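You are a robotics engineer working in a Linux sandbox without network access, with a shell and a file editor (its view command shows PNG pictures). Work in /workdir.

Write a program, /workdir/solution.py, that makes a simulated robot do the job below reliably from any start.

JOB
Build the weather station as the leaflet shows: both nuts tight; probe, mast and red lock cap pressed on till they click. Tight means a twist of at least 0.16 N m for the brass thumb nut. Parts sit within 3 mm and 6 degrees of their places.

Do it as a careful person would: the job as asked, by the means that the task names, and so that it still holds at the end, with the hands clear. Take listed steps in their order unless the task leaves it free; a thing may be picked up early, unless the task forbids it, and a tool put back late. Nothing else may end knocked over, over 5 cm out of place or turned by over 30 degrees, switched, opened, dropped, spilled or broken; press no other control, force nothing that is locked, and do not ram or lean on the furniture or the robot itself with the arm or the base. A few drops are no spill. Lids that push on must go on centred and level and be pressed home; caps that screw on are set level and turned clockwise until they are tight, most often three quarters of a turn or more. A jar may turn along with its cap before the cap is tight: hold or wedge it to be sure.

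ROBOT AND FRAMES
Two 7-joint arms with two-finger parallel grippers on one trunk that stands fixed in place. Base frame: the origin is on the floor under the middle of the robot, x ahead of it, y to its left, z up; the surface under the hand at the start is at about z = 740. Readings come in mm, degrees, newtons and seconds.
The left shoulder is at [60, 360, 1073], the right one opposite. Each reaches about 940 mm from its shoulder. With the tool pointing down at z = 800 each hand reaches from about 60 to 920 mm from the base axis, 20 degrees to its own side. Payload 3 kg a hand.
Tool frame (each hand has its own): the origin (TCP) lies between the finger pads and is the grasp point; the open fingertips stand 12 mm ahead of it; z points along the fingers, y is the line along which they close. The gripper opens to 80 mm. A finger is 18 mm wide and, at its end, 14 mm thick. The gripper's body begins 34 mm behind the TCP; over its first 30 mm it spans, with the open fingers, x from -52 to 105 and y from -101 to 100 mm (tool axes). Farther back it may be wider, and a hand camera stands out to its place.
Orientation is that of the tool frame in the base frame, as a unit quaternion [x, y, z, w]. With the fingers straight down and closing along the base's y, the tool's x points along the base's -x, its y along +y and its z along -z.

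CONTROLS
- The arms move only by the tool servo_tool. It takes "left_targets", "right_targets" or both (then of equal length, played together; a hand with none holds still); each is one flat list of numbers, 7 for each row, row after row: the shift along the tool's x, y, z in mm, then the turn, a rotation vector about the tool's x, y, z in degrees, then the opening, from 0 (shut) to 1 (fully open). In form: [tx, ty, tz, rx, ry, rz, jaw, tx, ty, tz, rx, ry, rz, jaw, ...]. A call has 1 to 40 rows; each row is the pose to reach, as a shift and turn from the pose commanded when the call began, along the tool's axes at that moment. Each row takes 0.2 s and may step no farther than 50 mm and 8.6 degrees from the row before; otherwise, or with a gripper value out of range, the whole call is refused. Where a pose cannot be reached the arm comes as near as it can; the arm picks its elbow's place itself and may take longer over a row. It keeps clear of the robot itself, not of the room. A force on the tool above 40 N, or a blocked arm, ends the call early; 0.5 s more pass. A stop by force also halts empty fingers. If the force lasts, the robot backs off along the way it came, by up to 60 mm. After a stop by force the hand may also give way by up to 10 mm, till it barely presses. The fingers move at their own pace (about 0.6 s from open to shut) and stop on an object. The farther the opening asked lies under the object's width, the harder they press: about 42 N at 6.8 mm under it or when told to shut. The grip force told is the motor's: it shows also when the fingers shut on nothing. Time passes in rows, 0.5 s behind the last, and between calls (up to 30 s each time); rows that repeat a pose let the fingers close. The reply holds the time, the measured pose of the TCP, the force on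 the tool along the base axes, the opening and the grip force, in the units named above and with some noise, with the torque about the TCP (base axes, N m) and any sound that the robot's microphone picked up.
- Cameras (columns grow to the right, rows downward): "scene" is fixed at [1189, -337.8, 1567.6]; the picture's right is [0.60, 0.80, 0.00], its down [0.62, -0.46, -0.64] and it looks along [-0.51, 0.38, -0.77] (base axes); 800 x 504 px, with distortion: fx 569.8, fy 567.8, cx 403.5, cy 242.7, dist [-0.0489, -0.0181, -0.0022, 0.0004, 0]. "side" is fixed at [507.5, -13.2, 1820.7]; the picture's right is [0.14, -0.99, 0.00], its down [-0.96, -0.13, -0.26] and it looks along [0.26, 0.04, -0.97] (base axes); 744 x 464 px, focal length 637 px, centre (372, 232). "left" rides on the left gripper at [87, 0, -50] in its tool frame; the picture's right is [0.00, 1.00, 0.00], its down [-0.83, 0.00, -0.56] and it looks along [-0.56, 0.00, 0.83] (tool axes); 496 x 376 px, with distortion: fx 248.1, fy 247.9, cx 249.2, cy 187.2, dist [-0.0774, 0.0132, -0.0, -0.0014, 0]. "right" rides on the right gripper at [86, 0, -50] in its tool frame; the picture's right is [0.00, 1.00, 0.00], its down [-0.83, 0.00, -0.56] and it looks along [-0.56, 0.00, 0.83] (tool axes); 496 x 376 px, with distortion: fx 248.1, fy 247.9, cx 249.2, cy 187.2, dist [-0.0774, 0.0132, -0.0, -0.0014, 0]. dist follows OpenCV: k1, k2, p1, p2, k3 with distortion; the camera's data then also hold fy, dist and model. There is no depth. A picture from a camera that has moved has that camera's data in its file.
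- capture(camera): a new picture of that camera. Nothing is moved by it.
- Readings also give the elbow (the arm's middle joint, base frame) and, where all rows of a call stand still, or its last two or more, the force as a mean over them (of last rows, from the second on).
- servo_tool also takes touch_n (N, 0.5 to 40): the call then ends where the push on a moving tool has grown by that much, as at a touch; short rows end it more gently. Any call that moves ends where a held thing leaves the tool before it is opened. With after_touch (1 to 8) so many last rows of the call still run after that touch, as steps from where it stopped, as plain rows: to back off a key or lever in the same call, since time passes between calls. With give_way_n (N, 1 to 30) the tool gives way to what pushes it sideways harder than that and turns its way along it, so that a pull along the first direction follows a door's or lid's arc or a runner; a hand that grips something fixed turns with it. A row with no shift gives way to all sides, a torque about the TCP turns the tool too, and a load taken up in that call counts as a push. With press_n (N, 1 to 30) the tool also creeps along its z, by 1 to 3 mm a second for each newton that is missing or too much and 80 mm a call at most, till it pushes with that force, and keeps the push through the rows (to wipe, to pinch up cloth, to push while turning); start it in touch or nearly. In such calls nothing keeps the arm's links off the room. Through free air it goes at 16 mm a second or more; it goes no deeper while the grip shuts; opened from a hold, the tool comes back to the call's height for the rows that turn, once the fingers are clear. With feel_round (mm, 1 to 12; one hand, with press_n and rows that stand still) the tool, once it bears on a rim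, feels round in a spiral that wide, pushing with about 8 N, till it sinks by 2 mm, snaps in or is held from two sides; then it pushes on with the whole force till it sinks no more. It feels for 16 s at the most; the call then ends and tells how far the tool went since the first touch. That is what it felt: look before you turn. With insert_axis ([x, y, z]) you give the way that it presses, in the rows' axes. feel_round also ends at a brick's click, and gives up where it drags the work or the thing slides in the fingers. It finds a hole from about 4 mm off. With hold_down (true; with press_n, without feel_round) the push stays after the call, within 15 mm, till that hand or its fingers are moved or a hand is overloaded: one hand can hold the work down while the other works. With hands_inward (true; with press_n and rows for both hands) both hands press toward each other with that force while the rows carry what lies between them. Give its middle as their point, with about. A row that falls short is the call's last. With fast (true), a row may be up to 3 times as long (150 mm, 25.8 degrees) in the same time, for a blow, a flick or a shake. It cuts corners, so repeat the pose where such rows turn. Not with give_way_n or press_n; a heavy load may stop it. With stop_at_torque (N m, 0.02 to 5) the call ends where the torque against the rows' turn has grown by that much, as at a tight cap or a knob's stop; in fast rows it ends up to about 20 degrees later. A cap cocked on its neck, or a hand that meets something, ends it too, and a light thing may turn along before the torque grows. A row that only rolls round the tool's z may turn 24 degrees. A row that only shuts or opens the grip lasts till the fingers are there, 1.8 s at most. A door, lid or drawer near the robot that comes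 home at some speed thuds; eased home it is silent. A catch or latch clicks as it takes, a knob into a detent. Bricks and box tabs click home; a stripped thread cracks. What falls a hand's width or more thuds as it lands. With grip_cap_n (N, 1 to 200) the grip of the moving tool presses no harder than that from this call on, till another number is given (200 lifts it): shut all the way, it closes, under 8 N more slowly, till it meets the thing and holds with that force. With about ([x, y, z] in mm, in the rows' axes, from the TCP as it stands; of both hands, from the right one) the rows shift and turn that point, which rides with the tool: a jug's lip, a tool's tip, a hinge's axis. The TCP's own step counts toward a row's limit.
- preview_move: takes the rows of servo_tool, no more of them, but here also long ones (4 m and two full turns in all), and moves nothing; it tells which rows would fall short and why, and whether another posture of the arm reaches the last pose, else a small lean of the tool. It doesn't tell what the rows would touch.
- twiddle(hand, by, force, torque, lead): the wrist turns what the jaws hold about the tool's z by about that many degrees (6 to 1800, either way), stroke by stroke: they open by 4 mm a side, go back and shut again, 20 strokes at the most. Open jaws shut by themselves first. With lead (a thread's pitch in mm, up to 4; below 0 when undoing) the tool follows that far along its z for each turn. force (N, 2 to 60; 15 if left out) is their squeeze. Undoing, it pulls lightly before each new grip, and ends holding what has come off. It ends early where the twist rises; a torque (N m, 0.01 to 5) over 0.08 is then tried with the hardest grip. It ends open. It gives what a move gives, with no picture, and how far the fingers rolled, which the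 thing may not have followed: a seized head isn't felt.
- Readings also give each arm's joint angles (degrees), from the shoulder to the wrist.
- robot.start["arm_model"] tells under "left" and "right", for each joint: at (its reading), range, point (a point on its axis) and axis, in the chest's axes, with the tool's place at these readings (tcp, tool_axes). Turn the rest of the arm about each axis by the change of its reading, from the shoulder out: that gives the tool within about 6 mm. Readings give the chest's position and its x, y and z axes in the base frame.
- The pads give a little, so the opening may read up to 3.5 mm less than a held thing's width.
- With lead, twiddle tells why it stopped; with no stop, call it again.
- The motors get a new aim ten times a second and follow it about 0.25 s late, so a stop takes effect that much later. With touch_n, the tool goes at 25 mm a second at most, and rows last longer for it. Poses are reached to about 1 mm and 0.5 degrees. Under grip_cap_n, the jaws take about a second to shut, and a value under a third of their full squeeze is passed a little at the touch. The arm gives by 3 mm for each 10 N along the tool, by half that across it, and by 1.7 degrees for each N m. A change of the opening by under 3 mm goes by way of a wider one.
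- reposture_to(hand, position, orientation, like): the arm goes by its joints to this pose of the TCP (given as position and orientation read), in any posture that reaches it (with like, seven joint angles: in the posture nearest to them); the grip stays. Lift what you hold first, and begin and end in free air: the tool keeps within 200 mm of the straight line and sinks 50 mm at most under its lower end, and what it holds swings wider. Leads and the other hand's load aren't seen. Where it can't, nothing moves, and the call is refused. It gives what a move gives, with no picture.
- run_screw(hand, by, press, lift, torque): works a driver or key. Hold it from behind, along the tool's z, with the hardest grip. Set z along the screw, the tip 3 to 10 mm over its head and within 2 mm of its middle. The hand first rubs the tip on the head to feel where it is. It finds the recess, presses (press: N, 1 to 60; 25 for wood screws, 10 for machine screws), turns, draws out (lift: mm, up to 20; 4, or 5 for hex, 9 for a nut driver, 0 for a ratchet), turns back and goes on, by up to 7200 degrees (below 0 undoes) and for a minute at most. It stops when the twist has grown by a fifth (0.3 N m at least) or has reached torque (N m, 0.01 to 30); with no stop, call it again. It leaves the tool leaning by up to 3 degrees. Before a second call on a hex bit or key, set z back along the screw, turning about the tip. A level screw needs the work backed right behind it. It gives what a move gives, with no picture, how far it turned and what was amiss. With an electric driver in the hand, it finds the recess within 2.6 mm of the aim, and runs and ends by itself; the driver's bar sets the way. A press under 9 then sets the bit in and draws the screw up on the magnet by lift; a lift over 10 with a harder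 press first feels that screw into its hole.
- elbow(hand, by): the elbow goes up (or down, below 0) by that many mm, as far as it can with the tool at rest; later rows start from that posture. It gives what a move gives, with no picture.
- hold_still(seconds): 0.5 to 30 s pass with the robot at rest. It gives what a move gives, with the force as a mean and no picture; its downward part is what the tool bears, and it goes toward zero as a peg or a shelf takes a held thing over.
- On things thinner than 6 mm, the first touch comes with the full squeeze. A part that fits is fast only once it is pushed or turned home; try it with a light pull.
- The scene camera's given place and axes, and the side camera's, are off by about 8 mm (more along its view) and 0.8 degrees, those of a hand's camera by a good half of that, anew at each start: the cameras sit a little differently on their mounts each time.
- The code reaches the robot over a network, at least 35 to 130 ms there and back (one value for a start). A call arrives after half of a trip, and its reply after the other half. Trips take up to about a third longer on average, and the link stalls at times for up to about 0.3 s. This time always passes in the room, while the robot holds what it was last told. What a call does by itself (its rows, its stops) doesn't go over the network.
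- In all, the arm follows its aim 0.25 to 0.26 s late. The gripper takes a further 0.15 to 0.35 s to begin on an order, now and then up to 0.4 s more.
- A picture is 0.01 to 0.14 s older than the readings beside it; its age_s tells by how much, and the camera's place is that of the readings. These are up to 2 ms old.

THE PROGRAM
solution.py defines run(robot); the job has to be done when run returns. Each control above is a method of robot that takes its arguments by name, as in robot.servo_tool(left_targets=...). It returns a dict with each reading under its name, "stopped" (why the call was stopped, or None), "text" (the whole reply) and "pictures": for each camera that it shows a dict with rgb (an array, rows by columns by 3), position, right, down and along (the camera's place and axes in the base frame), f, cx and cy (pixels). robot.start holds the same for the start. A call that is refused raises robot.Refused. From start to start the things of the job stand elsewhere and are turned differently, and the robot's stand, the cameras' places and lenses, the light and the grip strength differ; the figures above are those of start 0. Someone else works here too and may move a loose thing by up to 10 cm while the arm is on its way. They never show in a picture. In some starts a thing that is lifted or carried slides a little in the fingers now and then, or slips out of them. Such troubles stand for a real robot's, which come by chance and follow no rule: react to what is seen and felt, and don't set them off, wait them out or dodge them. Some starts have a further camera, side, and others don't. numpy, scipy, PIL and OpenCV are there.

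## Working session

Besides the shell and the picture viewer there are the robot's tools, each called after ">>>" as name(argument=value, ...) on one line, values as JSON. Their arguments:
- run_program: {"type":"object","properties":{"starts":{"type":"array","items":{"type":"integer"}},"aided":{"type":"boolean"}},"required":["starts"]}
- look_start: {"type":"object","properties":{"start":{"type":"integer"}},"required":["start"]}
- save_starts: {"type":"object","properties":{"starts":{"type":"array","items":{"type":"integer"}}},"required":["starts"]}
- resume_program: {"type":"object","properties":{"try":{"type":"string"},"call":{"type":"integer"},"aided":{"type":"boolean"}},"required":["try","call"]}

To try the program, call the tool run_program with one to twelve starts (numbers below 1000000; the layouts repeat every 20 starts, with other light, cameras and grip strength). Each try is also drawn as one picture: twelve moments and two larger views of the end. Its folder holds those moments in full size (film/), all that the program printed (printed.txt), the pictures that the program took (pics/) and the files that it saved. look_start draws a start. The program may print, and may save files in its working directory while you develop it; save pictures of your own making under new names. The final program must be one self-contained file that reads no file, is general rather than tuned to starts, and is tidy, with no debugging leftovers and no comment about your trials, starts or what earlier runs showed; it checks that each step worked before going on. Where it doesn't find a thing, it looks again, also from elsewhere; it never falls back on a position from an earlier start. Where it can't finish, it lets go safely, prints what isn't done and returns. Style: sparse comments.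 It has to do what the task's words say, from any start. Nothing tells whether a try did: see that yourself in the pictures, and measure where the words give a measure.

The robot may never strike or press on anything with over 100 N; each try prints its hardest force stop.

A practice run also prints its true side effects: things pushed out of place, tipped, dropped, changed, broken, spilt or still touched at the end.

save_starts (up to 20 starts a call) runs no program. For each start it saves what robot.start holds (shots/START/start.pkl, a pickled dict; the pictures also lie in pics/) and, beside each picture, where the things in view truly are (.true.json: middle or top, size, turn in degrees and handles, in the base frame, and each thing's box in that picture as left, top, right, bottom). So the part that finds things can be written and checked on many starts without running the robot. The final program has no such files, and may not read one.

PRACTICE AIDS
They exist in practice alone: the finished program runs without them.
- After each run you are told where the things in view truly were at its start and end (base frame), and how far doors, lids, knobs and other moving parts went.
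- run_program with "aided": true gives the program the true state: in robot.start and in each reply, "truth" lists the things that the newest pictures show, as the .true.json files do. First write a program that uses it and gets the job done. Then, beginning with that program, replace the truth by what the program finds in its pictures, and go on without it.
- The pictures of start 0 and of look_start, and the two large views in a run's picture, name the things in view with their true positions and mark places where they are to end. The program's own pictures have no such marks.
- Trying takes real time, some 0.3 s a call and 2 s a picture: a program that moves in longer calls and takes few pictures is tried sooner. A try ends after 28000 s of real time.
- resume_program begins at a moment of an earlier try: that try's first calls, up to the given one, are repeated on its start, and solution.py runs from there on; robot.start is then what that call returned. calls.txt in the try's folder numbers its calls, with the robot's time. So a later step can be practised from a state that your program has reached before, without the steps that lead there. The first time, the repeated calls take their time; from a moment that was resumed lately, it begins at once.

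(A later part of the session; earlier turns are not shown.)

>>> run_program(starts=[51,52,53,54,55,56,57,58,59,60])

```text
start 51: the program ran to its end; ended at 2828 s after 1083 calls; force stops 0; side effects: none; picture: runs/028_start51/film.png
truly, at the start (base frame, mm): station foot middle [784.0, 30.0, 818.0], turned -91.0 degrees; louvre plate middle [666.0, 206.0, 757.0], turned -91.0 degrees; louvre plate middle [756.0, 205.0, 757.0], turned -91.0 degrees; louvre plate middle [846.0, 204.0, 757.0], turned -91.0 degrees; louvre plate middle [667.0, 371.0, 757.0], turned -91.0 degrees; louvre plate middle [757.0, 370.0, 757.0], turned -91.0 degrees; shield roof middle [847.0, 369.0, 755.0], turned -91.0 degrees; rotor bearing middle [757.0, -95.0, 758.0], turned -91.0 degrees; rotor hub middle [751.0, -170.0, 755.0], turned -91.0 degrees; wind cup middle [668.0, -298.0, 773.0], turned -91.0 degrees; wind cup middle [753.0, -299.0, 773.0], turned -91.0 degrees; wind cup middle [838.0, -300.0, 773.0], turned -91.0 degrees; humidity probe middle [837.0, -96.0, 779.0], turned -91.0 degrees; brass thumb nut middle [664.0, 66.0, 755.0], turned -91.0 degrees; brass thumb nut middle [663.0, -4.0, 755.0], turned -91.0 degrees; rotor mast middle [836.0, -161.0, 791.0], turned -91.0 degrees
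truly, at the end (base frame, mm): station foot middle [753.0, 31.0, 818.0], turned -91.0 degrees; louvre plate middle [753.0, 32.0, 821.0], turned -91.0 degrees; louvre plate middle [753.0, 31.0, 787.0], turned -91.0 degrees; louvre plate middle [753.0, 31.0, 804.0], turned -91.0 degrees; louvre plate middle [753.0, 31.0, 855.0], turned -91.0 degrees; louvre plate middle [753.0, 31.0, 838.0], turned -91.0 degrees; shield roof middle [753.0, 31.0, 870.0], turned -91.0 degrees; rotor bearing middle [753.0, 31.0, 920.0], turned -114.0 degrees; rotor hub middle [750.0, -155.0, 755.0], turned -133.0 degrees; wind cup middle [658.0, -377.0, 753.0], turned 85.0 degrees; wind cup middle [732.0, -111.0, 767.0], turned 108.0 degrees; wind cup middle [797.0, -162.0, 767.0], turned -14.0 degrees; humidity probe middle [753.0, 31.0, 793.0], turned -75.0 degrees; brass thumb nut middle [753.0, 73.0, 882.0], turned -151.0 degrees; brass thumb nut middle [752.0, -11.0, 882.0], turned -176.0 degrees; rotor mast middle [753.0, 31.0, 905.0], turned -77.0 degrees
Trying again: the nut is not where it was
Trying again: the cup slipped out of the fingers
Trying again: the cup does not go on
Trying again: the fingers met something above the cup
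Trying again: the fingers met something above the cup
Trying again: the cup is not between the fingers
Trying again: the right hand was stopped on its way
Trying again: the cup has shifted in the fingers
Trying again: the fingers met something above the cup
Trying again: the fingers met something above the cup
Trying again: the cup has shifted in the fingers
Stopped: the cup could not be fitted
Not done: 1 x cup, 1 x cap

start 52: the program ran to its end; ended at 905 s after 454 calls; force stops 0; side effects: none; picture: runs/028_start52/film.png
truly, at the start (base frame, mm): station foot middle [781.0, 53.0, 818.0], turned -91.0 degrees; louvre plate middle [665.0, 230.0, 757.0], turned -91.0 degrees; louvre plate middle [754.0, 228.0, 757.0], turned -91.0 degrees; louvre plate middle [844.0, 227.0, 757.0], turned -91.0 degrees; louvre plate middle [668.0, 395.0, 757.0], turned -91.0 degrees; louvre plate middle [758.0, 393.0, 757.0], turned -91.0 degrees; shield roof middle [848.0, 392.0, 755.0], turned -91.0 degrees; rotor bearing middle [754.0, -72.0, 758.0], turned -91.0 degrees; rotor hub middle [747.0, -147.0, 755.0], turned -91.0 degrees; wind cup middle [663.0, -275.0, 773.0], turned -91.0 degrees; wind cup middle [748.0, -276.0, 773.0], turned -91.0 degrees; wind cup middle [833.0, -278.0, 773.0], turned -91.0 degrees; humidity probe middle [834.0, -73.0, 779.0], turned -91.0 degrees; brass thumb nut middle [662.0, 90.0, 755.0], turned -91.0 degrees; brass thumb nut middle [661.0, 20.0, 755.0], turned -91.0 degrees; rotor mast middle [833.0, -138.0, 791.0], turned -91.0 degrees
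truly, at the end (base frame, mm): station foot middle [751.0, 56.0, 818.0], turned -93.0 degrees; louvre plate middle [751.0, 56.0, 821.0], turned -93.0 degrees; louvre plate middle [751.0, 56.0, 787.0], turned -93.0 degrees; louvre plate middle [751.0, 56.0, 804.0], turned -93.0 degrees; louvre plate middle [751.0, 56.0, 855.0], turned -94.0 degrees; louvre plate middle [751.0, 56.0, 838.0], turned -93.0 degrees; shield roof middle [751.0, 57.0, 870.0], turned -93.0 degrees; rotor bearing middle [751.0, 57.0, 920.0], turned -112.0 degrees; rotor hub middle [751.0, 56.0, 930.0], turned -92.0 degrees; wind cup middle [752.0, 9.0, 942.0], turned -92.0 degrees; wind cup middle [709.0, 79.0, 942.0], turned 148.0 degrees; wind cup middle [792.0, 81.0, 942.0], turned 28.0 degrees; humidity probe middle [751.0, 56.0, 793.0], turned -78.0 degrees; brass thumb nut middle [754.0, 98.0, 882.0], turned -129.0 degrees; brass thumb nut middle [749.0, 14.0, 882.0], turned -176.0 degrees; rotor mast middle [751.0, 57.0, 905.0], turned -79.0 degrees
The weather station is built.

start 53: the program ran to its end; ended at 780 s after 410 calls; force stops 0; side effects: none; picture: runs/028_start53/film.png
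truly, at the start (base frame, mm): station foot middle [785.0, 40.0, 818.0], turned -90.0 degrees; louvre plate middle [665.0, 215.0, 757.0], turned -90.0 degrees; louvre plate middle [755.0, 215.0, 757.0], turned -90.0 degrees; louvre plate middle [845.0, 215.0, 757.0], turned -90.0 degrees; louvre plate middle [665.0, 380.0, 757.0], turned -90.0 degrees; louvre plate middle [755.0, 380.0, 757.0], turned -90.0 degrees; shield roof middle [845.0, 380.0, 755.0], turned -90.0 degrees; rotor bearing middle [760.0, -85.0, 758.0], turned -90.0 degrees; rotor hub middle [755.0, -160.0, 755.0], turned -90.0 degrees; wind cup middle [673.0, -289.0, 773.0], turned -90.0 degrees; wind cup middle [758.0, -289.0, 773.0], turned -90.0 degrees; wind cup middle [843.0, -289.0, 773.0], turned -90.0 degrees; humidity probe middle [840.0, -85.0, 779.0], turned -90.0 degrees; brass thumb nut middle [665.0, 75.0, 755.0], turned -90.0 degrees; brass thumb nut middle [665.0, 5.0, 755.0], turned -90.0 degrees; rotor mast middle [840.0, -150.0, 791.0], turned -90.0 degrees
truly, at the end (base frame, mm): station foot middle [755.0, 40.0, 818.0], turned -91.0 degrees; louvre plate middle [754.0, 40.0, 821.0], turned -91.0 degrees; louvre plate middle [755.0, 40.0, 787.0], turned -91.0 degrees; louvre plate middle [755.0, 40.0, 804.0], turned -90.0 degrees; louvre plate middle [754.0, 40.0, 855.0], turned -91.0 degrees; louvre plate middle [754.0, 40.0, 838.0], turned -90.0 degrees; shield roof middle [754.0, 41.0, 870.0], turned -90.0 degrees; rotor bearing middle [755.0, 41.0, 920.0], turned -105.0 degrees; rotor hub middle [754.0, 41.0, 930.0], turned -88.0 degrees; wind cup middle [759.0, -6.0, 942.0], turned -88.0 degrees; wind cup middle [711.0, 61.0, 942.0], turned 152.0 degrees; wind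 cup middle [793.0, 69.0, 942.0], turned 32.0 degrees; humidity probe middle [755.0, 40.0, 793.0], turned -76.0 degrees; brass thumb nut middle [755.0, 82.0, 882.0], turned -158.0 degrees; brass thumb nut middle [754.0, -2.0, 882.0], turned -129.0 degrees; rotor mast middle [754.0, 41.0, 905.0], turned -76.0 degrees
The weather station is built.

start 54: the program ran to its end; ended at 930 s after 462 calls; force stops 0; side effects: none; picture: runs/028_start54/film.png
truly, at the start (base frame, mm): station foot middle [780.0, 34.0, 818.0], turned -92.0 degrees; louvre plate middle [665.0, 212.0, 757.0], turned -92.0 degrees; louvre plate middle [755.0, 210.0, 757.0], turned -92.0 degrees; louvre plate middle [845.0, 207.0, 757.0], turned -92.0 degrees; louvre plate middle [669.0, 377.0, 757.0], turned -92.0 degrees; louvre plate middle [759.0, 375.0, 757.0], turned -92.0 degrees; shield roof middle [849.0, 372.0, 755.0], turned -92.0 degrees; rotor bearing middle [751.0, -90.0, 758.0], turned -92.0 degrees; rotor hub middle [744.0, -165.0, 755.0], turned -92.0 degrees; wind cup middle [659.0, -292.0, 773.0], turned -92.0 degrees; wind cup middle [744.0, -295.0, 773.0], turned -92.0 degrees; wind cup middle [829.0, -297.0, 773.0], turned -92.0 degrees; humidity probe middle [831.0, -92.0, 779.0], turned -92.0 degrees; brass thumb nut middle [661.0, 72.0, 755.0], turned -92.0 degrees; brass thumb nut middle [659.0, 2.0, 755.0], turned -92.0 degrees; rotor mast middle [830.0, -157.0, 791.0], turned -92.0 degrees
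truly, at the end (base frame, mm): station foot middle [766.0, 39.0, 818.0], turned -90.0 degrees; louvre plate middle [767.0, 38.0, 821.0], turned -90.0 degrees; louvre plate middle [766.0, 39.0, 787.0], turned -90.0 degrees; louvre plate middle [766.0, 39.0, 804.0], turned -90.0 degrees; louvre plate middle [767.0, 39.0, 855.0], turned -90.0 degrees; louvre plate middle [767.0, 39.0, 838.0], turned -90.0 degrees; shield roof middle [767.0, 38.0, 870.0], turned -90.0 degrees; rotor bearing middle [767.0, 38.0, 920.0], turned -78.0 degrees; rotor hub middle [767.0, 38.0, 930.0], turned -88.0 degrees; wind cup middle [771.0, -10.0, 942.0], turned -88.0 degrees; wind cup middle [724.0, 58.0, 942.0], turned 152.0 degrees; wind cup middle [806.0, 65.0, 942.0], turned 32.0 degrees; humidity probe middle [766.0, 39.0, 793.0], turned -75.0 degrees; brass thumb nut middle [766.0, 81.0, 882.0], turned -142.0 degrees; brass thumb nut middle [767.0, -3.0, 882.0], turned -144.0 degrees; rotor mast middle [767.0, 38.0, 905.0], turned -75.0 degrees
The weather station is built.

start 55: the program ran to its end; ended at 998 s after 494 calls; force stops 0; side effects: none; picture: runs/028_start55/film.png
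truly, at the start (base frame, mm): station foot middle [783.0, 49.0, 818.0], turned -91.0 degrees; louvre plate middle [666.0, 226.0, 757.0], turned -91.0 degrees; louvre plate middle [756.0, 225.0, 757.0], turned -91.0 degrees; louvre plate middle [846.0, 224.0, 757.0], turned -91.0 degrees; louvre plate middle [668.0, 391.0, 757.0], turned -91.0 degrees; louvre plate middle [758.0, 390.0, 757.0], turned -91.0 degrees; shield roof middle [848.0, 389.0, 755.0], turned -91.0 degrees; rotor bearing middle [757.0, -75.0, 758.0], turned -91.0 degrees; rotor hub middle [751.0, -150.0, 755.0], turned -91.0 degrees; wind cup middle [667.0, -279.0, 773.0], turned -91.0 degrees; wind cup middle [752.0, -280.0, 773.0], turned -91.0 degrees; wind cup middle [837.0, -281.0, 773.0], turned -91.0 degrees; humidity probe middle [837.0, -76.0, 779.0], turned -91.0 degrees; brass thumb nut middle [664.0, 86.0, 755.0], turned -91.0 degrees; brass thumb nut middle [663.0, 16.0, 755.0], turned -91.0 degrees; rotor mast middle [836.0, -141.0, 791.0], turned -91.0 degrees
truly, at the end (base frame, mm): station foot middle [752.0, 55.0, 818.0], turned -89.0 degrees; louvre plate middle [752.0, 55.0, 821.0], turned -89.0 degrees; louvre plate middle [753.0, 55.0, 787.0], turned -89.0 degrees; louvre plate middle [753.0, 55.0, 804.0], turned -89.0 degrees; louvre plate middle [752.0, 55.0, 855.0], turned -89.0 degrees; louvre plate middle [753.0, 55.0, 838.0], turned -89.0 degrees; shield roof middle [753.0, 56.0, 870.0], turned -89.0 degrees; rotor hub middle [753.0, 56.0, 930.0], turned -89.0 degrees; wind cup middle [757.0, 9.0, 942.0], turned -89.0 degrees; wind cup middle [710.0, 76.0, 942.0], turned 151.0 degrees; wind cup middle [792.0, 83.0, 942.0], turned 31.0 degrees; brass thumb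 nut middle [752.0, 97.0, 882.0], turned -152.0 degrees; brass thumb nut middle [753.0, 13.0, 882.0], turned -130.0 degrees; rotor mast middle [753.0, 56.0, 905.0], turned -74.0 degrees; lock cap middle [753.0, 56.0, 950.0], turned -89.0 degrees; weather station kit board middle [749.0, 50.0, 753.0], turned -91.0 degrees
Trying again: the plate slipped out of the fingers
Trying again: the nut is not where it was
Trying again: the hub slipped out of the fingers
The weather station is built.

start 56: the program ran to its end; ended at 803 s after 420 calls; force stops 0; side effects: none; picture: runs/028_start56/film.png
truly, at the start (base frame, mm): station foot middle [783.0, 45.0, 818.0], turned -91.0 degrees; louvre plate middle [665.0, 221.0, 757.0], turned -91.0 degrees; louvre plate middle [755.0, 220.0, 757.0], turned -91.0 degrees; louvre plate middle [845.0, 219.0, 757.0], turned -91.0 degrees; louvre plate middle [667.0, 386.0, 757.0], turned -91.0 degrees; louvre plate middle [757.0, 385.0, 757.0], turned -91.0 degrees; shield roof middle [847.0, 384.0, 755.0], turned -91.0 degrees; rotor bearing middle [756.0, -80.0, 758.0], turned -91.0 degrees; rotor hub middle [750.0, -155.0, 755.0], turned -91.0 degrees; wind cup middle [666.0, -283.0, 773.0], turned -91.0 degrees; wind cup middle [751.0, -285.0, 773.0], turned -91.0 degrees; wind cup middle [836.0, -286.0, 773.0], turned -91.0 degrees; humidity probe middle [836.0, -81.0, 779.0], turned -91.0 degrees; brass thumb nut middle [663.0, 81.0, 755.0], turned -91.0 degrees; brass thumb nut middle [662.0, 11.0, 755.0], turned -91.0 degrees; rotor mast middle [835.0, -146.0, 791.0], turned -91.0 degrees
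truly, at the end (base frame, mm): station foot middle [753.0, 46.0, 818.0], turned -90.0 degrees; louvre plate middle [753.0, 46.0, 821.0], turned -91.0 degrees; louvre plate middle [753.0, 45.0, 787.0], turned -91.0 degrees; louvre plate middle [753.0, 47.0, 804.0], turned -90.0 degrees; louvre plate middle [753.0, 46.0, 855.0], turned -91.0 degrees; louvre plate middle [753.0, 47.0, 838.0], turned -91.0 degrees; shield roof middle [754.0, 45.0, 870.0], turned -90.0 degrees; rotor bearing middle [753.0, 46.0, 920.0], turned -108.0 degrees; rotor hub middle [753.0, 45.0, 930.0], turned -92.0 degrees; wind cup middle [755.0, -2.0, 942.0], turned -92.0 degrees; wind cup middle [711.0, 67.0, 942.0], turned 148.0 degrees; wind cup middle [794.0, 71.0, 942.0], turned 28.0 degrees; humidity probe middle [753.0, 46.0, 793.0], turned -75.0 degrees; brass thumb nut middle [753.0, 88.0, 882.0], turned -158.0 degrees; brass thumb nut middle [753.0, 4.0, 882.0], turned -173.0 degrees; rotor mast middle [754.0, 45.0, 905.0], turned -75.0 degrees
The weather station is built.

start 57: the program ran to its end; ended at 978 s after 500 calls; force stops 0; side effects: none; picture: runs/028_start57/film.png
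truly, at the start (base frame, mm): station foot middle [784.0, 48.0, 818.0], turned -91.0 degrees; louvre plate middle [667.0, 225.0, 757.0], turned -91.0 degrees; louvre plate middle [757.0, 224.0, 757.0], turned -91.0 degrees; louvre plate middle [847.0, 223.0, 757.0], turned -91.0 degrees; louvre plate middle [669.0, 390.0, 757.0], turned -91.0 degrees; louvre plate middle [759.0, 389.0, 757.0], turned -91.0 degrees; shield roof middle [849.0, 388.0, 755.0], turned -91.0 degrees; rotor bearing middle [758.0, -76.0, 758.0], turned -91.0 degrees; rotor hub middle [752.0, -151.0, 755.0], turned -91.0 degrees; wind cup middle [668.0, -279.0, 773.0], turned -91.0 degrees; wind cup middle [753.0, -281.0, 773.0], turned -91.0 degrees; wind cup middle [838.0, -282.0, 773.0], turned -91.0 degrees; humidity probe middle [838.0, -77.0, 779.0], turned -91.0 degrees; brass thumb nut middle [665.0, 85.0, 755.0], turned -91.0 degrees; brass thumb nut middle [664.0, 15.0, 755.0], turned -91.0 degrees; rotor mast middle [837.0, -142.0, 791.0], turned -91.0 degrees
truly, at the end (base frame, mm): station foot middle [749.0, 48.0, 818.0], turned -92.0 degrees; louvre plate middle [749.0, 49.0, 821.0], turned -92.0 degrees; louvre plate middle [750.0, 48.0, 787.0], turned -92.0 degrees; louvre plate middle [750.0, 48.0, 804.0], turned -92.0 degrees; louvre plate middle [749.0, 49.0, 855.0], turned -92.0 degrees; louvre plate middle [750.0, 48.0, 838.0], turned -92.0 degrees; shield roof middle [749.0, 47.0, 870.0], turned 88.0 degrees; rotor bearing middle [750.0, 47.0, 920.0], turned -107.0 degrees; rotor hub middle [749.0, 47.0, 930.0], turned -94.0 degrees; wind cup middle [750.0, 0.0, 942.0], turned -94.0 degrees; wind cup middle [708.0, 71.0, 942.0], turned 146.0 degrees; wind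 cup middle [790.0, 71.0, 942.0], turned 26.0 degrees; humidity probe middle [749.0, 48.0, 793.0], turned -78.0 degrees; brass thumb nut middle [751.0, 90.0, 882.0], turned -159.0 degrees; brass thumb nut middle [748.0, 6.0, 882.0], turned 126.0 degrees; rotor mast middle [749.0, 47.0, 905.0], turned -80.0 degrees
Trying again: the roof slipped out of the fingers
Trying again: the roof slipped out of the fingers
The weather station is built.

start 58: the program ran to its end; ended at 1006 s after 479 calls; force stops 0; side effects: none; picture: runs/028_start58/film.png
truly, at the start (base frame, mm): station foot middle [779.0, 41.0, 818.0], turned -92.0 degrees; louvre plate middle [664.0, 219.0, 757.0], turned -92.0 degrees; louvre plate middle [754.0, 217.0, 757.0], turned -92.0 degrees; louvre plate middle [844.0, 215.0, 757.0], turned -92.0 degrees; louvre plate middle [668.0, 384.0, 757.0], turned -92.0 degrees; louvre plate middle [758.0, 382.0, 757.0], turned -92.0 degrees; shield roof middle [848.0, 380.0, 755.0], turned -92.0 degrees; rotor bearing middle [751.0, -83.0, 758.0], turned -92.0 degrees; rotor hub middle [744.0, -158.0, 755.0], turned -92.0 degrees; wind cup middle [658.0, -285.0, 773.0], turned -92.0 degrees; wind cup middle [743.0, -287.0, 773.0], turned -92.0 degrees; wind cup middle [828.0, -290.0, 773.0], turned -92.0 degrees; humidity probe middle [831.0, -85.0, 779.0], turned -92.0 degrees; brass thumb nut middle [660.0, 79.0, 755.0], turned -92.0 degrees; brass thumb nut middle [658.0, 9.0, 755.0], turned -92.0 degrees; rotor mast middle [829.0, -150.0, 791.0], turned -92.0 degrees
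truly, at the end (base frame, mm): station foot middle [747.0, 47.0, 818.0], turned -93.0 degrees; louvre plate middle [747.0, 46.0, 821.0], turned -93.0 degrees; louvre plate middle [747.0, 47.0, 787.0], turned -92.0 degrees; louvre plate middle [747.0, 47.0, 804.0], turned -93.0 degrees; louvre plate middle [747.0, 47.0, 855.0], turned -93.0 degrees; louvre plate middle [747.0, 47.0, 838.0], turned -93.0 degrees; shield roof middle [747.0, 47.0, 870.0], turned -93.0 degrees; rotor bearing middle [747.0, 47.0, 920.0], turned -108.0 degrees; rotor hub middle [748.0, 47.0, 930.0], turned -89.0 degrees; wind cup middle [752.0, 0.0, 942.0], turned -89.0 degrees; wind cup middle [705.0, 67.0, 942.0], turned 151.0 degrees; wind cup middle [787.0, 74.0, 942.0], turned 31.0 degrees; humidity probe middle [747.0, 47.0, 793.0], turned -77.0 degrees; brass thumb nut middle [749.0, 89.0, 882.0], turned -153.0 degrees; brass thumb nut middle [745.0, 5.0, 882.0], turned -174.0 degrees; rotor mast middle [747.0, 47.0, 905.0], turned -79.0 degrees
Trying again: the right hand was stopped on its way
The weather station is built.

start 59: the program ran to its end; ended at 874 s after 458 calls; force stops 0; side effects: none; picture: runs/028_start59/film.png
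truly, at the start (base frame, mm): station foot middle [791.0, 33.0, 818.0], turned -90.0 degrees; louvre plate middle [670.0, 208.0, 757.0], turned -90.0 degrees; louvre plate middle [760.0, 208.0, 757.0], turned -90.0 degrees; louvre plate middle [850.0, 208.0, 757.0], turned -90.0 degrees; louvre plate middle [669.0, 373.0, 757.0], turned -90.0 degrees; louvre plate middle [759.0, 373.0, 757.0], turned -90.0 degrees; shield roof middle [849.0, 373.0, 755.0], turned -90.0 degrees; rotor bearing middle [766.0, -92.0, 758.0], turned -90.0 degrees; rotor hub middle [761.0, -167.0, 755.0], turned -90.0 degrees; wind cup middle [680.0, -297.0, 773.0], turned -90.0 degrees; wind cup middle [765.0, -297.0, 773.0], turned -90.0 degrees; wind cup middle [850.0, -296.0, 773.0], turned -90.0 degrees; humidity probe middle [846.0, -92.0, 779.0], turned -90.0 degrees; brass thumb nut middle [671.0, 68.0, 755.0], turned -90.0 degrees; brass thumb nut middle [671.0, -2.0, 755.0], turned -90.0 degrees; rotor mast middle [846.0, -157.0, 791.0], turned -90.0 degrees
truly, at the end (base frame, mm): station foot middle [753.0, 39.0, 818.0], turned -89.0 degrees; louvre plate middle [753.0, 39.0, 804.0], turned -88.0 degrees; louvre plate middle [752.0, 38.0, 787.0], turned -89.0 degrees; louvre plate middle [752.0, 40.0, 821.0], turned -88.0 degrees; louvre plate middle [753.0, 40.0, 855.0], turned -89.0 degrees; louvre plate middle [753.0, 39.0, 838.0], turned -89.0 degrees; shield roof middle [753.0, 39.0, 870.0], turned -89.0 degrees; rotor bearing middle [753.0, 39.0, 920.0], turned -103.0 degrees; rotor hub middle [753.0, 39.0, 930.0], turned -89.0 degrees; wind cup middle [757.0, -8.0, 942.0], turned -89.0 degrees; wind cup middle [710.0, 59.0, 942.0], turned 151.0 degrees; wind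 cup middle [792.0, 66.0, 942.0], turned 31.0 degrees; humidity probe middle [753.0, 39.0, 793.0], turned -73.0 degrees; brass thumb nut middle [752.0, 81.0, 882.0], turned -112.0 degrees; brass thumb nut middle [754.0, -3.0, 882.0], turned -128.0 degrees; rotor mast middle [753.0, 39.0, 905.0], turned -74.0 degrees
Trying again: the plate is not where it was
The weather station is built.

start 60: the program ran to its end; ended at 849 s after 434 calls; force stops 0; side effects: none; picture: runs/028_start60/film.png
truly, at the start (base frame, mm): station foot middle [789.0, 39.0, 818.0], turned -90.0 degrees; louvre plate middle [668.0, 213.0, 757.0], turned -90.0 degrees; louvre plate middle [758.0, 214.0, 757.0], turned -90.0 degrees; louvre plate middle [848.0, 214.0, 757.0], turned -90.0 degrees; louvre plate middle [667.0, 378.0, 757.0], turned -90.0 degrees; louvre plate middle [757.0, 379.0, 757.0], turned -90.0 degrees; shield roof middle [847.0, 379.0, 755.0], turned -90.0 degrees; rotor bearing middle [765.0, -86.0, 758.0], turned -90.0 degrees; rotor hub middle [761.0, -161.0, 755.0], turned -90.0 degrees; wind cup middle [679.0, -291.0, 773.0], turned -90.0 degrees; wind cup middle [764.0, -291.0, 773.0], turned -90.0 degrees; wind cup middle [849.0, -290.0, 773.0], turned -90.0 degrees; humidity probe middle [845.0, -86.0, 779.0], turned -90.0 degrees; brass thumb nut middle [669.0, 73.0, 755.0], turned -90.0 degrees; brass thumb nut middle [669.0, 3.0, 755.0], turned -90.0 degrees; rotor mast middle [845.0, -151.0, 791.0], turned -90.0 degrees
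truly, at the end (base frame, mm): station foot middle [771.0, 40.0, 818.0], turned -91.0 degrees; louvre plate middle [770.0, 40.0, 804.0], turned -91.0 degrees; louvre plate middle [771.0, 40.0, 787.0], turned -91.0 degrees; louvre plate middle [771.0, 40.0, 821.0], turned -91.0 degrees; louvre plate middle [771.0, 41.0, 855.0], turned -91.0 degrees; louvre plate middle [771.0, 41.0, 838.0], turned -91.0 degrees; shield roof middle [771.0, 40.0, 870.0], turned -90.0 degrees; rotor bearing middle [771.0, 40.0, 920.0], turned -77.0 degrees; rotor hub middle [771.0, 40.0, 930.0], turned -86.0 degrees; wind cup middle [777.0, -7.0, 942.0], turned -86.0 degrees; wind cup middle [727.0, 58.0, 942.0], turned 154.0 degrees; wind cup middle [808.0, 69.0, 942.0], turned 34.0 degrees; humidity probe middle [771.0, 40.0, 793.0], turned -75.0 degrees; brass thumb nut middle [771.0, 82.0, 882.0], turned -144.0 degrees; brass thumb nut middle [770.0, -2.0, 882.0], turned -131.0 degrees; rotor mast middle [771.0, 40.0, 905.0], turned -75.0 degrees
The weather station is built.
```

```bash
cd /workdir; cp -r src src_028; for s in 54 60; do grep -m1 -A16 "^carry" runs/028_start$s/log.txt | cut -c1-190; done; cat /tmp/t17a.txt /tmp/t17b.txt | sed 's/worst.*cpu/cpu/' | cut -c1-190
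```

```text
carry [-30.   0.   0.] left [-42.  -0. 117.] 0
  54.5 r 20  [589.6 -339.2 1019.7] e[-0.4 0.8 -0.3] r0.2 F[0.1 -1.0 0.3] Mz-0.01 op80.0 el-354 q-15,0,17,126,0,54,2 head pan, tilt: [3.1, 41.7]
  58.3 l 15  [781.0 78.2 922.7] e[0.1 2.3 1.7] r0.3 F[-0.3 0.6 0.7] Mz0.02 op26.0 el284 q9,54,21,60,-18,69,27 head pan, tilt: [3.1, 41.7]
  pic 11 left drift 0.46
track foot 1 [(0.63), (0.63)] [ 0.13 -0.26  0.  ] 0.06
  61.6 l 3 touch=8 [781.0 72.9 864.3] e[0.0 -2.2 -1.3] r0.2 F[0.6 0.5 0.3] Mz0.00 op26.0 el278 q10,59,20,60,-19,64,28 head pan, tilt: [3.1, 41.7]
  63.2 l 3  [781.8 76.5 864.2] e[0.8 1.4 -1.4] r0.4 F[-1.0 6.9 0.3] Mz-0.01 op5.9 el276 q10,59,20,60,-19,64,28 head pan, tilt: [3.1, 41.7]
  65.1 l 6  [781.0 74.0 869.7] e[0.0 -1.1 -5.9] r0.8 F[0.5 0.1 -11.9] Mz-0.01 op5.9 el279 q10,58,20,60,-19,65,28 head pan, tilt: [3.1, 41.7]
  67.1 l 7 touch=8 [752.4 74.6 874.4] e[1.4 -0.5 -1.2] r0.1 F[-0.3 0.9 -12.1] Mz-0.01 op5.9 el293 q7,52,23,73,-21,59,31 head pan, tilt: [3.1, 41.7]
  69.0 l 6  [751.1 74.7 864.7] e[0.1 -0.4 -0.9] r0.2 F[0.5 0.8 -11.4] Mz0.02 op5.9 el294 q7,52,22,74,-21,58,31 head pan, tilt: [3.1, 41.7]
  70.6 l 3  [751.4 74.5 864.6] e[0.4 -0.6 -1.0] r0.2 F[-0.1 -1.4 0.4] Mz0.02 op25.8 el293 q7,52,22,73,-21,58,31 head pan, tilt: [3.1, 41.7]
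  72.5 l 6  [751.8 73.9 920.7] e[0.8 -1.2 0.1] r0.2 F[-0.1 -0.2 0.9] Mz-0.01 op25.8 el292 q7,48,23,72,-19,63,30 head pan, tilt: [3.1, 41.7]
  pic 12 left drift 0.42
track foot 1 [(0.6), (0.6)] [1.67 1.05 0.  ] 0.38

=== plan probe [832.26 -92.29 763.05] 0
direct right lean 36 lift 0.00 yaw 75 90 release 0 cost 33.89
carry [-32.   0.   0.] left [-42.  -0. 117.] 0
  53.8 r 20  [588.5 -339.4 1020.1] e[-1.5 0.6 0.1] r0.3 F[1.0 -0.5 0.1] Mz0.00 op79.8 el-356 q-14,0,16,126,0,54,2
  57.6 l 15  [790.3 82.6 919.7] e[1.7 1.6 0.0] r0.1 F[-0.8 -0.1 0.8] Mz-0.03 op26.1 el275 q10,56,20,56,-18,70,28
  pic 11 left drift 0.28
track foot 1 [(0.61), (0.61)] [ 0.29 -0.09  0.  ] 0.08
  60.7 l 3 touch=8 [786.5 79.7 863.5] e[-1.8 -0.7 -1.2] r0.2 F[-0.2 0.0 -0.3] Mz-0.01 op26.1 el277 q10,60,19,59,-18,64,28
  62.3 l 3  [786.5 81.4 863.8] e[-1.8 1.0 -0.9] r0.2 F[-1.5 4.7 1.5] Mz0.06 op6.1 el278 q10,59,19,59,-18,64,28
  64.9 l 6  [787.3 79.5 874.7] e[-1.0 -0.9 0.0] r0.4 F[0.5 -0.3 -11.9] Mz0.02 op6.1 el279 q10,59,19,58,-18,66,28
  67.0 l 7 touch=8 [756.2 80.7 875.3] e[-0.1 0.3 0.6] r0.4 F[1.1 0.0 -12.2] Mz-0.01 op6.1 el294 q8,52,21,72,-19,60,31
  68.8 l 6  [756.2 80.5 865.4] e[-0.1 0.1 0.7] r0.4 F[0.1 0.6 -11.7] Mz0.00 op6.1 el292 q8,52,21,72,-19,59,31
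  71.0 l 3  [755.9 80.9 864.2] e[-0.4 0.5 -0.5] r0.3 F[0.5 0.8 -0.1] Mz-0.03 op25.8 el294 q7,52,21,73,-19,58,31
  72.7 l 6  [754.8 80.4 921.9] e[-1.5 0.0 2.2] r0.3 F[-0.2 -1.3 1.0] Mz-0.01 op25.8 el294 q7,47,22,72,-18,63,31
  pic 12 left drift 0.29
track foot 1 [(0.62), (0.62)] [0.9 1.2 0. ] -0.28

=== plan probe [845.67 -85.24 761.7 ] 0
direct right lean 36 lift 0.00 yaw 75 90 release 0 cost 33.34
probe 0 [854. -15.] ['carry [-25.98  15.     0.  ] left [-42.  -', 'aside right 19 [ 642.37 -171.37  756.66]', 'carry [ 25.98 -15.     0.  ] left [-42.  -', 'handover left cost 66 gap 16 at 
probe 0 [810. -84.] ['aside right 20 [ 637.01 -173.53  756.66]', 'direct right lean -78 lift 4 yaw 0 -120 re'] cpu 7
probe 0 [875. -34.] ['STUCK there is no way to grip the probe'] cpu 6
probe 0 [ 829. -109.] ['aside right 17 [ 647.98 -202.86  756.66]', 'direct right lean 48 lift 6 yaw -180 90 re'] cpu 5
probe 0 [866. -36.] ['carry [-25.98  15.     0.  ] left [-42.  -', 'aside right 19 [ 632.94 -177.22  756.66]', 'carry [ 25.98 -15.     0.  ] left [-42.  -', 'handover right cost 68 gap 16 at
probe 0 [821. -17.] ['carry [-25.98  15.     0.  ] left [-42.  -', 'aside right 20 [ 652.97 -172.86  756.66]', 'carry [ 25.98 -15.     0.  ] left [-42.  -', 'direct right lean -78 lift 4 yaw
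probe 0 [795. -79.] ['aside right 16 [ 629.57 -186.84  756.66]', 'direct right lean -78 lift 4 yaw 0 -120 re'] cpu 66
probe 0 [ 805. -117.] ['aside right 16 [ 654.66 -173.88  756.66]', 'direct right lean -78 lift 4 yaw 0 -120 re'] cpu 19
probe 0 [840. -35.] ['aside right 5 [ 639.65 -172.18  756.66]', 'handover left cost 65 gap 16 at [659.71 -51.95 839.  ] [ 0.18 -0.61 -0.77] [-0.23  0.78 -0.58]'] cpu 26
probe 0 [820. -44.] ['aside right 17 [ 629.57 -186.66  756.66]', 'direct right lean -78 lift 4 yaw 0 -120 re'] cpu 11
probe 0 [851. -43.] ['carry [-25.98  15.     0.  ] left [-42.  -', 'aside right 25 [ 656.97 -198.27  756.66]', 'carry [ 25.98 -15.     0.  ] left [-42.  -', 'direct right lean 42 lift 6 yaw 
probe 0 [825. -75.] ['aside right 29 [ 658.69 -177.89  756.66]', 'direct right lean -78 lift 4 yaw 0 -120 re'] cpu 6
probe 0 [809. -68.] ['aside left 14 [630.61 -69.5  756.66]', 'handover right cost 60 gap 16 at [658.56 128.04 869.  ] [ 0.14  0.47 -0.87] [-0.19 -0.89 -0.42]'] cpu 31
probe 0 [850. -25.] ['carry [-25.98  15.     0.  ] left [-42.  -', 'aside right 17 [ 661.56 -186.44  756.66]', 'carry [ 25.98 -15.     0.  ] left [-42.  -', 'direct left lean 48 lift 6 yaw -
mast 0 [ 778. -125.] ['aside right 18 [ 656.21 -159.    757.87]', 'direct right lean -84 lift 0 yaw 0 -120 re'] cpu 4
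mast 1 [ 791. -139.] ['direct right lean 6 lift 5 yaw 30 135 rele'] cpu 1
mast 0 [ 817. -238.] ['aside right 7 [ 666.75 -165.8   757.87]', 'direct right lean -84 lift 0 yaw 0 -120 re'] cpu 3
mast 1 [ 808. -121.] ['direct right lean 6 lift 5 yaw 60 135 rele'] cpu 2
mast 0 [872. -81.] ['aside right 7 [ 644.   -157.09  757.87]', 'direct right lean -96 lift 2 yaw 0 -120 re'] cpu 6
mast 1 [ 809. -132.] ['direct right lean 6 lift 5 yaw 30 135 rele'] cpu 1
mast 0 [ 874. -175.] ['aside right 18 [ 615.57 -186.86  757.87]', 'direct right lean 66 lift 4 yaw -180 60 re'] cpu 4
mast 1 [820. -62.] ['direct right lean 30 lift 0 yaw 75 120 rel'] cpu 3
mast 0 [834. -25.] ['aside right 8 [ 666.78 -165.83  757.87]', 'direct right lean -84 lift 0 yaw 0 -120 re'] cpu 5
mast 1 [ 798. -157.] ['direct right lean 6 lift 5 yaw 30 135 rele'] cpu 3
mast 0 [ 837. -214.] ['direct right lean -96 lift 2 yaw 0 -120 re'] cpu 2
mast 1 [696.  69.] ['direct left lean 36 lift 0 yaw -30 60 rele'] cpu 3
mast 0 [824. -25.] ['carry [-80.   138.56   0.  ] left [ -0.   ', 'aside right 18 [ 669.1  -168.43  757.87]', 'carry [  80.   -138.56    0.  ] left [ -0.', 'direct right lean -84 lift 0 yaw 
mast 1 [802. -68.] ['direct right lean 12 lift 4 yaw 75 135 rel'] cpu 1
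nut 0 [679. 123.] ['direct left lean 0 lift 0 yaw -30 60 relea'] cpu 1
nut 1 [753. 140.] ['handover left cost 118 gap 10 at [659.14  38.05 929.  ] [-0.07 -1.   -0.02] [ 0.07  0.9  -0.44]'] cpu 5
nut 2 [632.  59.] ['direct left lean 48 lift 0 yaw -180 60 rel'] cpu 1
nut 3 [654.  61.] ['direct left lean 66 lift 0 yaw -180 15 rel'] cpu 2
nut 0 [664. 106.] ['direct left lean 0 lift 0 yaw -45 60 relea'] cpu 1
nut 1 [684. 127.] ['handover left cost 83 gap 17 at [659.14  38.05 989.  ] [-0.02 -1.   -0.07] [ 0.22  0.84 -0.49]'] cpu 12
nut 2 [699.  -9.] ['carry [ 80.   138.56   0.  ] left [-42.   ', 'aside right 24 [ 649.19 -156.57  760.26]', 'carry [ -80.   -138.56    0.  ] left [-42.', 'direct right lean -84 lift 0 yaw 0
nut 3 [697.  55.] ['carry [ 80.   138.56   0.  ] left [-42.   ', 'aside right 23 [ 649.27 -159.35  754.3 ]', 'carry [ -80.   -138.56    0.  ] left [-42.', 'direct left lean 30 lift 0 yaw -18
nut 0 [633.  71.] ['direct left lean 0 lift 0 yaw -45 60 relea'] cpu 1
nut 1 [669.  55.] ['handover right cost 91 gap 16 at [658.56 128.04 899.  ] [ 0.11  0.81 -0.57] [-0.01 -1.    0.02]'] cpu 12
nut 2 [690.  88.] ['aside left 23 [644.89 206.56 760.26]', 'direct left lean 48 lift 1 yaw -180 60 rel'] cpu 4
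nut 3 [642.  55.] ['aside left 24 [642.49 208.27 754.3 ]', 'direct left lean 42 lift 0 yaw -180 60 rel'] cpu 8
nut 0 [690. -29.] ['direct left lean 24 lift 3 yaw -15 60 rele'] cpu 5
nut 1 [685.  34.] ['handover right cost 91 gap 18 at [ 695.22 -131.73  929.  ] [-0.21  0.97  0.09] [ 0.23 -0.83 -0.'] cpu 11
cup 0 [ 785. -184.] ['handover right cost 64 gap 19 at [659.71 -51.95 839.  ] [ 0.    0.46 -0.89] [ 0.1  -0.89 -0.45]'] cpu 5
cup 1 [ 797. -182.] ['handover right cost 58 gap 12 at [659.71 -51.95 899.  ] [ 0.02  0.5  -0.86] [ 0.17 -0.85 -0.49]'] cpu 6
cup 0 [ 801. -121.] ['handover right cost 68 gap 19 at [659.71 -51.95 839.  ] [ 0.    0.46 -0.89] [ 0.1  -0.89 -0.45]'] cpu 6
cup 1 [ 716. -128.] ['handover right cost 56 gap 12 at [659.71 -51.95 899.  ] [ 0.02  0.5  -0.86] [ 0.17 -0.85 -0.49]'] cpu 7
cup 0 [ 828. -201.] ['handover right cost 106 gap 12 at [693.56 128.27 869.  ] [ 0.2   0.13 -0.97] [-0.16 -0.97 -0.16'] cpu 5
cup 1 [825. -77.] ['aside right 26 [ 750.05 -136.25  755.42]', 'handover right cost 55 gap 30 at [ 660.66 -201.95  929.  ] [ 0.19  0.67 -0.72] [-0.21 -0.76 -0.'] cpu 18
cup 0 [ 729. -193.] ['handover right cost 64 gap 29 at [ 660.22 -131.95  839.  ] [ 0.16  0.63 -0.76] [-0.03 -0.77 -0.'] cpu 5
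cup 1 [ 738. -154.] ['handover right cost 48 gap 14 at [ 660.22 -131.95  869.  ] [-0.06  0.86 -0.5 ] [ 0.16 -0.53 -0.'] cpu 9
cup 0 [ 767. -309.] ['handover right cost 69 gap 19 at [659.71 -51.95 839.  ] [ 0.    0.46 -0.89] [ 0.1  -0.89 -0.45]'] cpu 5
cup 1 [ 747. -124.] ['handover right cost 52 gap 11 at [658.06 208.04 839.  ] [ 0.25  0.73 -0.64] [ 0.08 -0.69 -0.72]'] cpu 6
cup 0 [ 788. -295.] ['aside right 34 [ 708.49 -178.38  755.1 ]', 'handover right cost 78 gap 12 at [693.56 128.27 869.  ] [ 0.2   0.13 -0.97] [-0.16 -0.97 -0.16]'] cpu 8
cup 1 [665. -73.] ['handover right cost 45 gap 14 at [ 660.22 -131.95  869.  ] [-0.06  0.86 -0.5 ] [ 0.16 -0.53 -0.'] cpu 12
cup 0 [ 771. -117.] ['handover right cost 60 gap 19 at [659.71 -51.95 839.  ] [ 0.    0.46 -0.89] [ 0.1  -0.89 -0.45]'] cpu 4
cup 1 [ 745. -128.] ['aside right 36 [ 706.85 -175.93  755.42]', 'handover right cost 51 gap 14 at [ 660.22 -131.95  869.  ] [-0.06  0.86 -0.5 ] [ 0.16 -0.53 -0.'] cpu 20
cap 0 [689.  19.] ['direct right lean 24 lift 2 yaw 30 -180 re'] cpu 18
Trying again: the left hand was stopped on its way
cap 1 [686.  27.] ['direct left lean 42 lift 4 yaw -180 60 rel', 'STRAIN 2 [2.1 2.2 2.2 2.2 2.2] [ 75.1   47.49 -54.52 114.54 -40.64  -8.39 -93.07]', 'TROUBLE the left hand was stopped on it
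cap 2 [693. -32.] ['handover right cost 83 gap 28 at [ 660.22 -131.95  989.  ] [-0.16  0.99  0.04] [ 0.19 -0.75 -0.'] cpu 16
cap 0 [678. -86.] ['direct left lean 0 lift 2 yaw -90 45 relea'] cpu 1
Trying again: the left hand was stopped on its way
cap 1 [674.  25.] ['aside left 20 [676.62 240.52 756.55]', 'STRAIN 2 [2.8 3.3 3.8 4.4 5.  5.6 6.1 6.3 6.3 6.4 6.5 7.3 7.1 7.1 7.  7.  6.9 6.8 6.6 6.5 6.3 6', 'TROUBLE the left hand was stopp
cap 2 [662. -13.] ['handover right cost 74 gap 30 at [ 693.56  128.27 1019.  ] [ 0.13  0.7  -0.7 ] [-0.09 -0.99 -0.'] cpu 20
cap 0 [698. -51.] ['direct right lean 12 lift 3 yaw 45 120 rel'] cpu 4
cap 1 [697.  41.] ['STUCK there is no way to grip the cap'] cpu 74
cap 2 [704.  -3.] ['STUCK there is no way to grip the cap'] cpu 117
cap 0 [649. -47.] ['direct left lean 0 lift 2 yaw -15 45 relea'] cpu 1
cap 1 [702. -46.] ['handover right cost 60 gap 22 at [658.56 128.04 959.  ] [ 0.14  0.46 -0.87] [-0.2  -0.96 -0.19]'] cpu 6
cap 2 [ 697. -144.] ['handover right cost 73 gap 30 at [ 694.14   38.27 1019.  ] [-0.08  0.97 -0.23] [ 0.02 -0.98 -0.'] cpu 14
cap 0 [711. -43.] ['direct right lean 24 lift 2 yaw 30 -180 re'] cpu 13
cap 1 [ 679. -107.] ['direct right lean 42 lift 4 yaw -180 -180 '] cpu 4
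```

```bash
cd /workdir; grep -n "^TROUBLE\|^close\|^threaded\|^=== plan\|^direct\|^aside\|^handover\|^DONE\|^SKIP\|^placed" runs/028_start51/log.txt | awk '/DONE bearing/{f=1} f' | cut -c1-150
```

```text
701:DONE bearing
703:=== plan hub [ 751.07 -169.71  748.52] 0
704:direct right lean 6 lift 0.00 yaw 0 120 release 0 cost 4.32
733:placed hub 0.57 [-0.64 -0.5  -0.39] 0.90 -0.10
734:DONE hub
736:=== plan cup [ 750.31 -269.98  766.52] 2
737:direct right lean 6 lift 0.00 yaw 180 180 release 0 cost 16.41
768:placed cup 0.49 [-0.03 -0.03 -0.48] 5.90 -0.00
769:DONE cup
771:=== plan cup [ 835.64 -271.1   766.52] 2
772:direct right lean 6 lift 1.50 yaw 0 0 release 0 cost 31.30
800:placed cup 0.42 [ 0.82  0.1  -0.16] 6.40 -0.00
801:DONE cup
803:=== plan cup [ 664.64 -269.04  766.52] 2
804:direct right lean 6 lift 0.00 yaw 180 180 release 0 cost 13.85
835:placed cup 0.06 [ 0.77 -0.42  0.14] 1.00 0.80
844:placed cup 0.02 [-0.54  0.05  0.07] 0.60 -0.70
883:threaded 0.30 [743.6   -4.74 903.02] 46.75
885:=== plan cup [743.6   -4.74 903.02] 47
886:direct right lean 18 lift 1.48 yaw 180 180 release 0 cost 32.43
887:aside right 30.37 [ 706.16 -179.88  758.45]
898:TROUBLE the cup slipped out of the fingers
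955:close cup 0.41 [ 707.94 -198.37  766.61] [ 0.01 -0.07  1.  ]
957:=== plan cup [ 725.35 -174.27  761.11] 4
958:direct right lean 6 lift 0.00 yaw 180 180 release 0 cost 13.49
983:TROUBLE the cup does not go on
1047:close cup 0.40 [ 713.49 -189.73  755.52] [0.91 0.42 0.  ]
1104:close cup 0.38 [ 713.58 -189.65  755.52] [0.9  0.43 0.  ]
1160:close cup 0.40 [ 713.31 -189.79  755.52] [0.91 0.42 0.  ]
1199:threaded 0.00 [752.88  12.86 945.82] 1.43
1278:close cup 0.18 [ 734.4  -110.38  766.44] [0.77 0.26 0.58]
1389:=== plan cup [ 694.57 -166.06  754.94] 90
1390:handover right cost 58.28 gap 13.80 at [ 651.39 -138.8   868.52] [-0.06  0.86 -0.5 ] [ 0.16 -0.53 -0.84]
1396:TROUBLE the fingers met something above the cup
1454:close cup 0.41 [ 713.45 -189.7   755.52] [0.91 0.42 0.  ]
1456:=== plan cup [ 694.66 -166.03  754.94] 90
1457:handover right cost 59.57 gap 13.80 at [ 651.39 -138.8   868.52] [-0.06  0.86 -0.5 ] [ 0.16 -0.53 -0.84]
1462:TROUBLE the fingers met something above the cup
1520:close cup 0.41 [ 713.45 -189.61  755.52] [0.91 0.42 0.  ]
1522:=== plan cup [ 694.72 -165.88  754.94] 90
1523:handover right cost 51.56 gap 13.80 at [ 651.39 -138.8   868.52] [-0.06  0.86 -0.5 ] [ 0.16 -0.53 -0.84]
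1524:aside right 63.54 [ 683.02 -170.66  754.94]
1530:TROUBLE the cup is not between the fingers
1588:close cup 0.40 [ 717.59 -210.52  755.52] [0.99 0.14 0.  ]
1590:=== plan cup [ 706.44 -182.42  754.94] 90
1591:handover right cost 62.65 gap 13.80 at [ 650.57 -208.8   868.52] [ 0.19  0.74 -0.64] [-0.19 -0.65 -0.74]
1608:TROUBLE the right hand was stopped on its way
1675:close cup 0.40 [ 716.96 -201.95  755.94] [0.99 0.15 0.01]
1732:close cup 0.38 [ 717.   -201.89  756.01] [0.99 0.14 0.01]
1788:close cup 0.40 [ 716.75 -201.61  755.77] [0.99 0.15 0.01]
1827:threaded 0.00 [751.91  11.98 945.67] 0.70
1856:close cup 0.38 [ 717.24 -201.65  755.62] [0.99 0.14 0.03]
1948:close cup 0.38 [ 717.3  -201.68  755.94] [0.99 0.15 0.05]
2001:close cup 0.35 [ 717.3  -201.5   755.68] [0.99 0.16 0.06]
2072:=== plan cup [ 705.46 -173.58  754.97] 89
2073:handover right cost 65.47 gap 26.67 at [655.34 201.17 958.52] [ 0.17  0.54 -0.83] [-0.24 -0.83 -0.49]
2086:TROUBLE the cup has shifted in the fingers
2155:close cup 0.41 [ 706.81 -201.7   755.52] [-0.71 -0.7   0.  ]
2157:=== plan cup [ 732.43 -217.75  754.94] 90
2158:handover right cost 65.58 gap 13.80 at [ 651.39 -138.8   868.52] [-0.06  0.86 -0.5 ] [ 0.16 -0.53 -0.84]
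2164:TROUBLE the fingers met something above the cup
2221:close cup 0.40 [ 706.77 -201.74  755.52] [-0.72 -0.7   0.  ]
2223:=== plan cup [ 732.31 -217.9   754.94] 90
2224:handover right cost 71.97 gap 30.00 at [ 650.57 -208.8   928.52] [ 0.19  0.67 -0.72] [-0.21 -0.76 -0.62]
2229:TROUBLE the fingers met something above the cup
2287:close cup 0.42 [ 706.91 -201.95  755.52] [-0.71 -0.7   0.  ]
2289:=== plan cup [ 732.55 -217.95  754.94] 90
2290:handover right cost 52.16 gap 13.80 at [ 651.39 -138.8   868.52] [-0.06  0.86 -0.5 ] [ 0.16 -0.53 -0.84]
2291:aside right 35.54 [ 727.39 -210.39  754.94]
2364:close cup 0.41 [ 701.4  -194.41  755.52] [-0.71 -0.7   0.  ]
2421:close cup 0.38 [ 701.44 -194.66  755.52] [-0.72 -0.7   0.  ]
2477:close cup 0.37 [ 701.09 -194.29  755.52] [-0.71 -0.71  0.  ]
2516:threaded 0.00 [751.81  10.65 947.59] 3.06
2545:close cup 0.40 [ 701.27 -194.4   755.52] [-0.71 -0.7   0.  ]
2596:close cup 0.38 [ 701.34 -194.34  755.52] [-0.71 -0.7   0.  ]
2654:close cup 0.40 [ 701.29 -194.52  755.52] [-0.71 -0.7   0.  ]
2696:close cup 0.22 [ 694.11 -530.4   759.83] [-0.17 -0.76 -0.63]
2749:close cup 0.41 [ 701.37 -194.37  755.52] [-0.71 -0.7   0.  ]
2819:=== plan cup [ 726.97 -210.52  754.94] 90
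2820:handover right cost 70.59 gap 30.00 at [ 650.57 -208.8   898.52] [-0.08  0.71 -0.7 ] [ 0.07 -0.83 -0.55]
2843:TROUBLE the cup has shifted in the fingers
```

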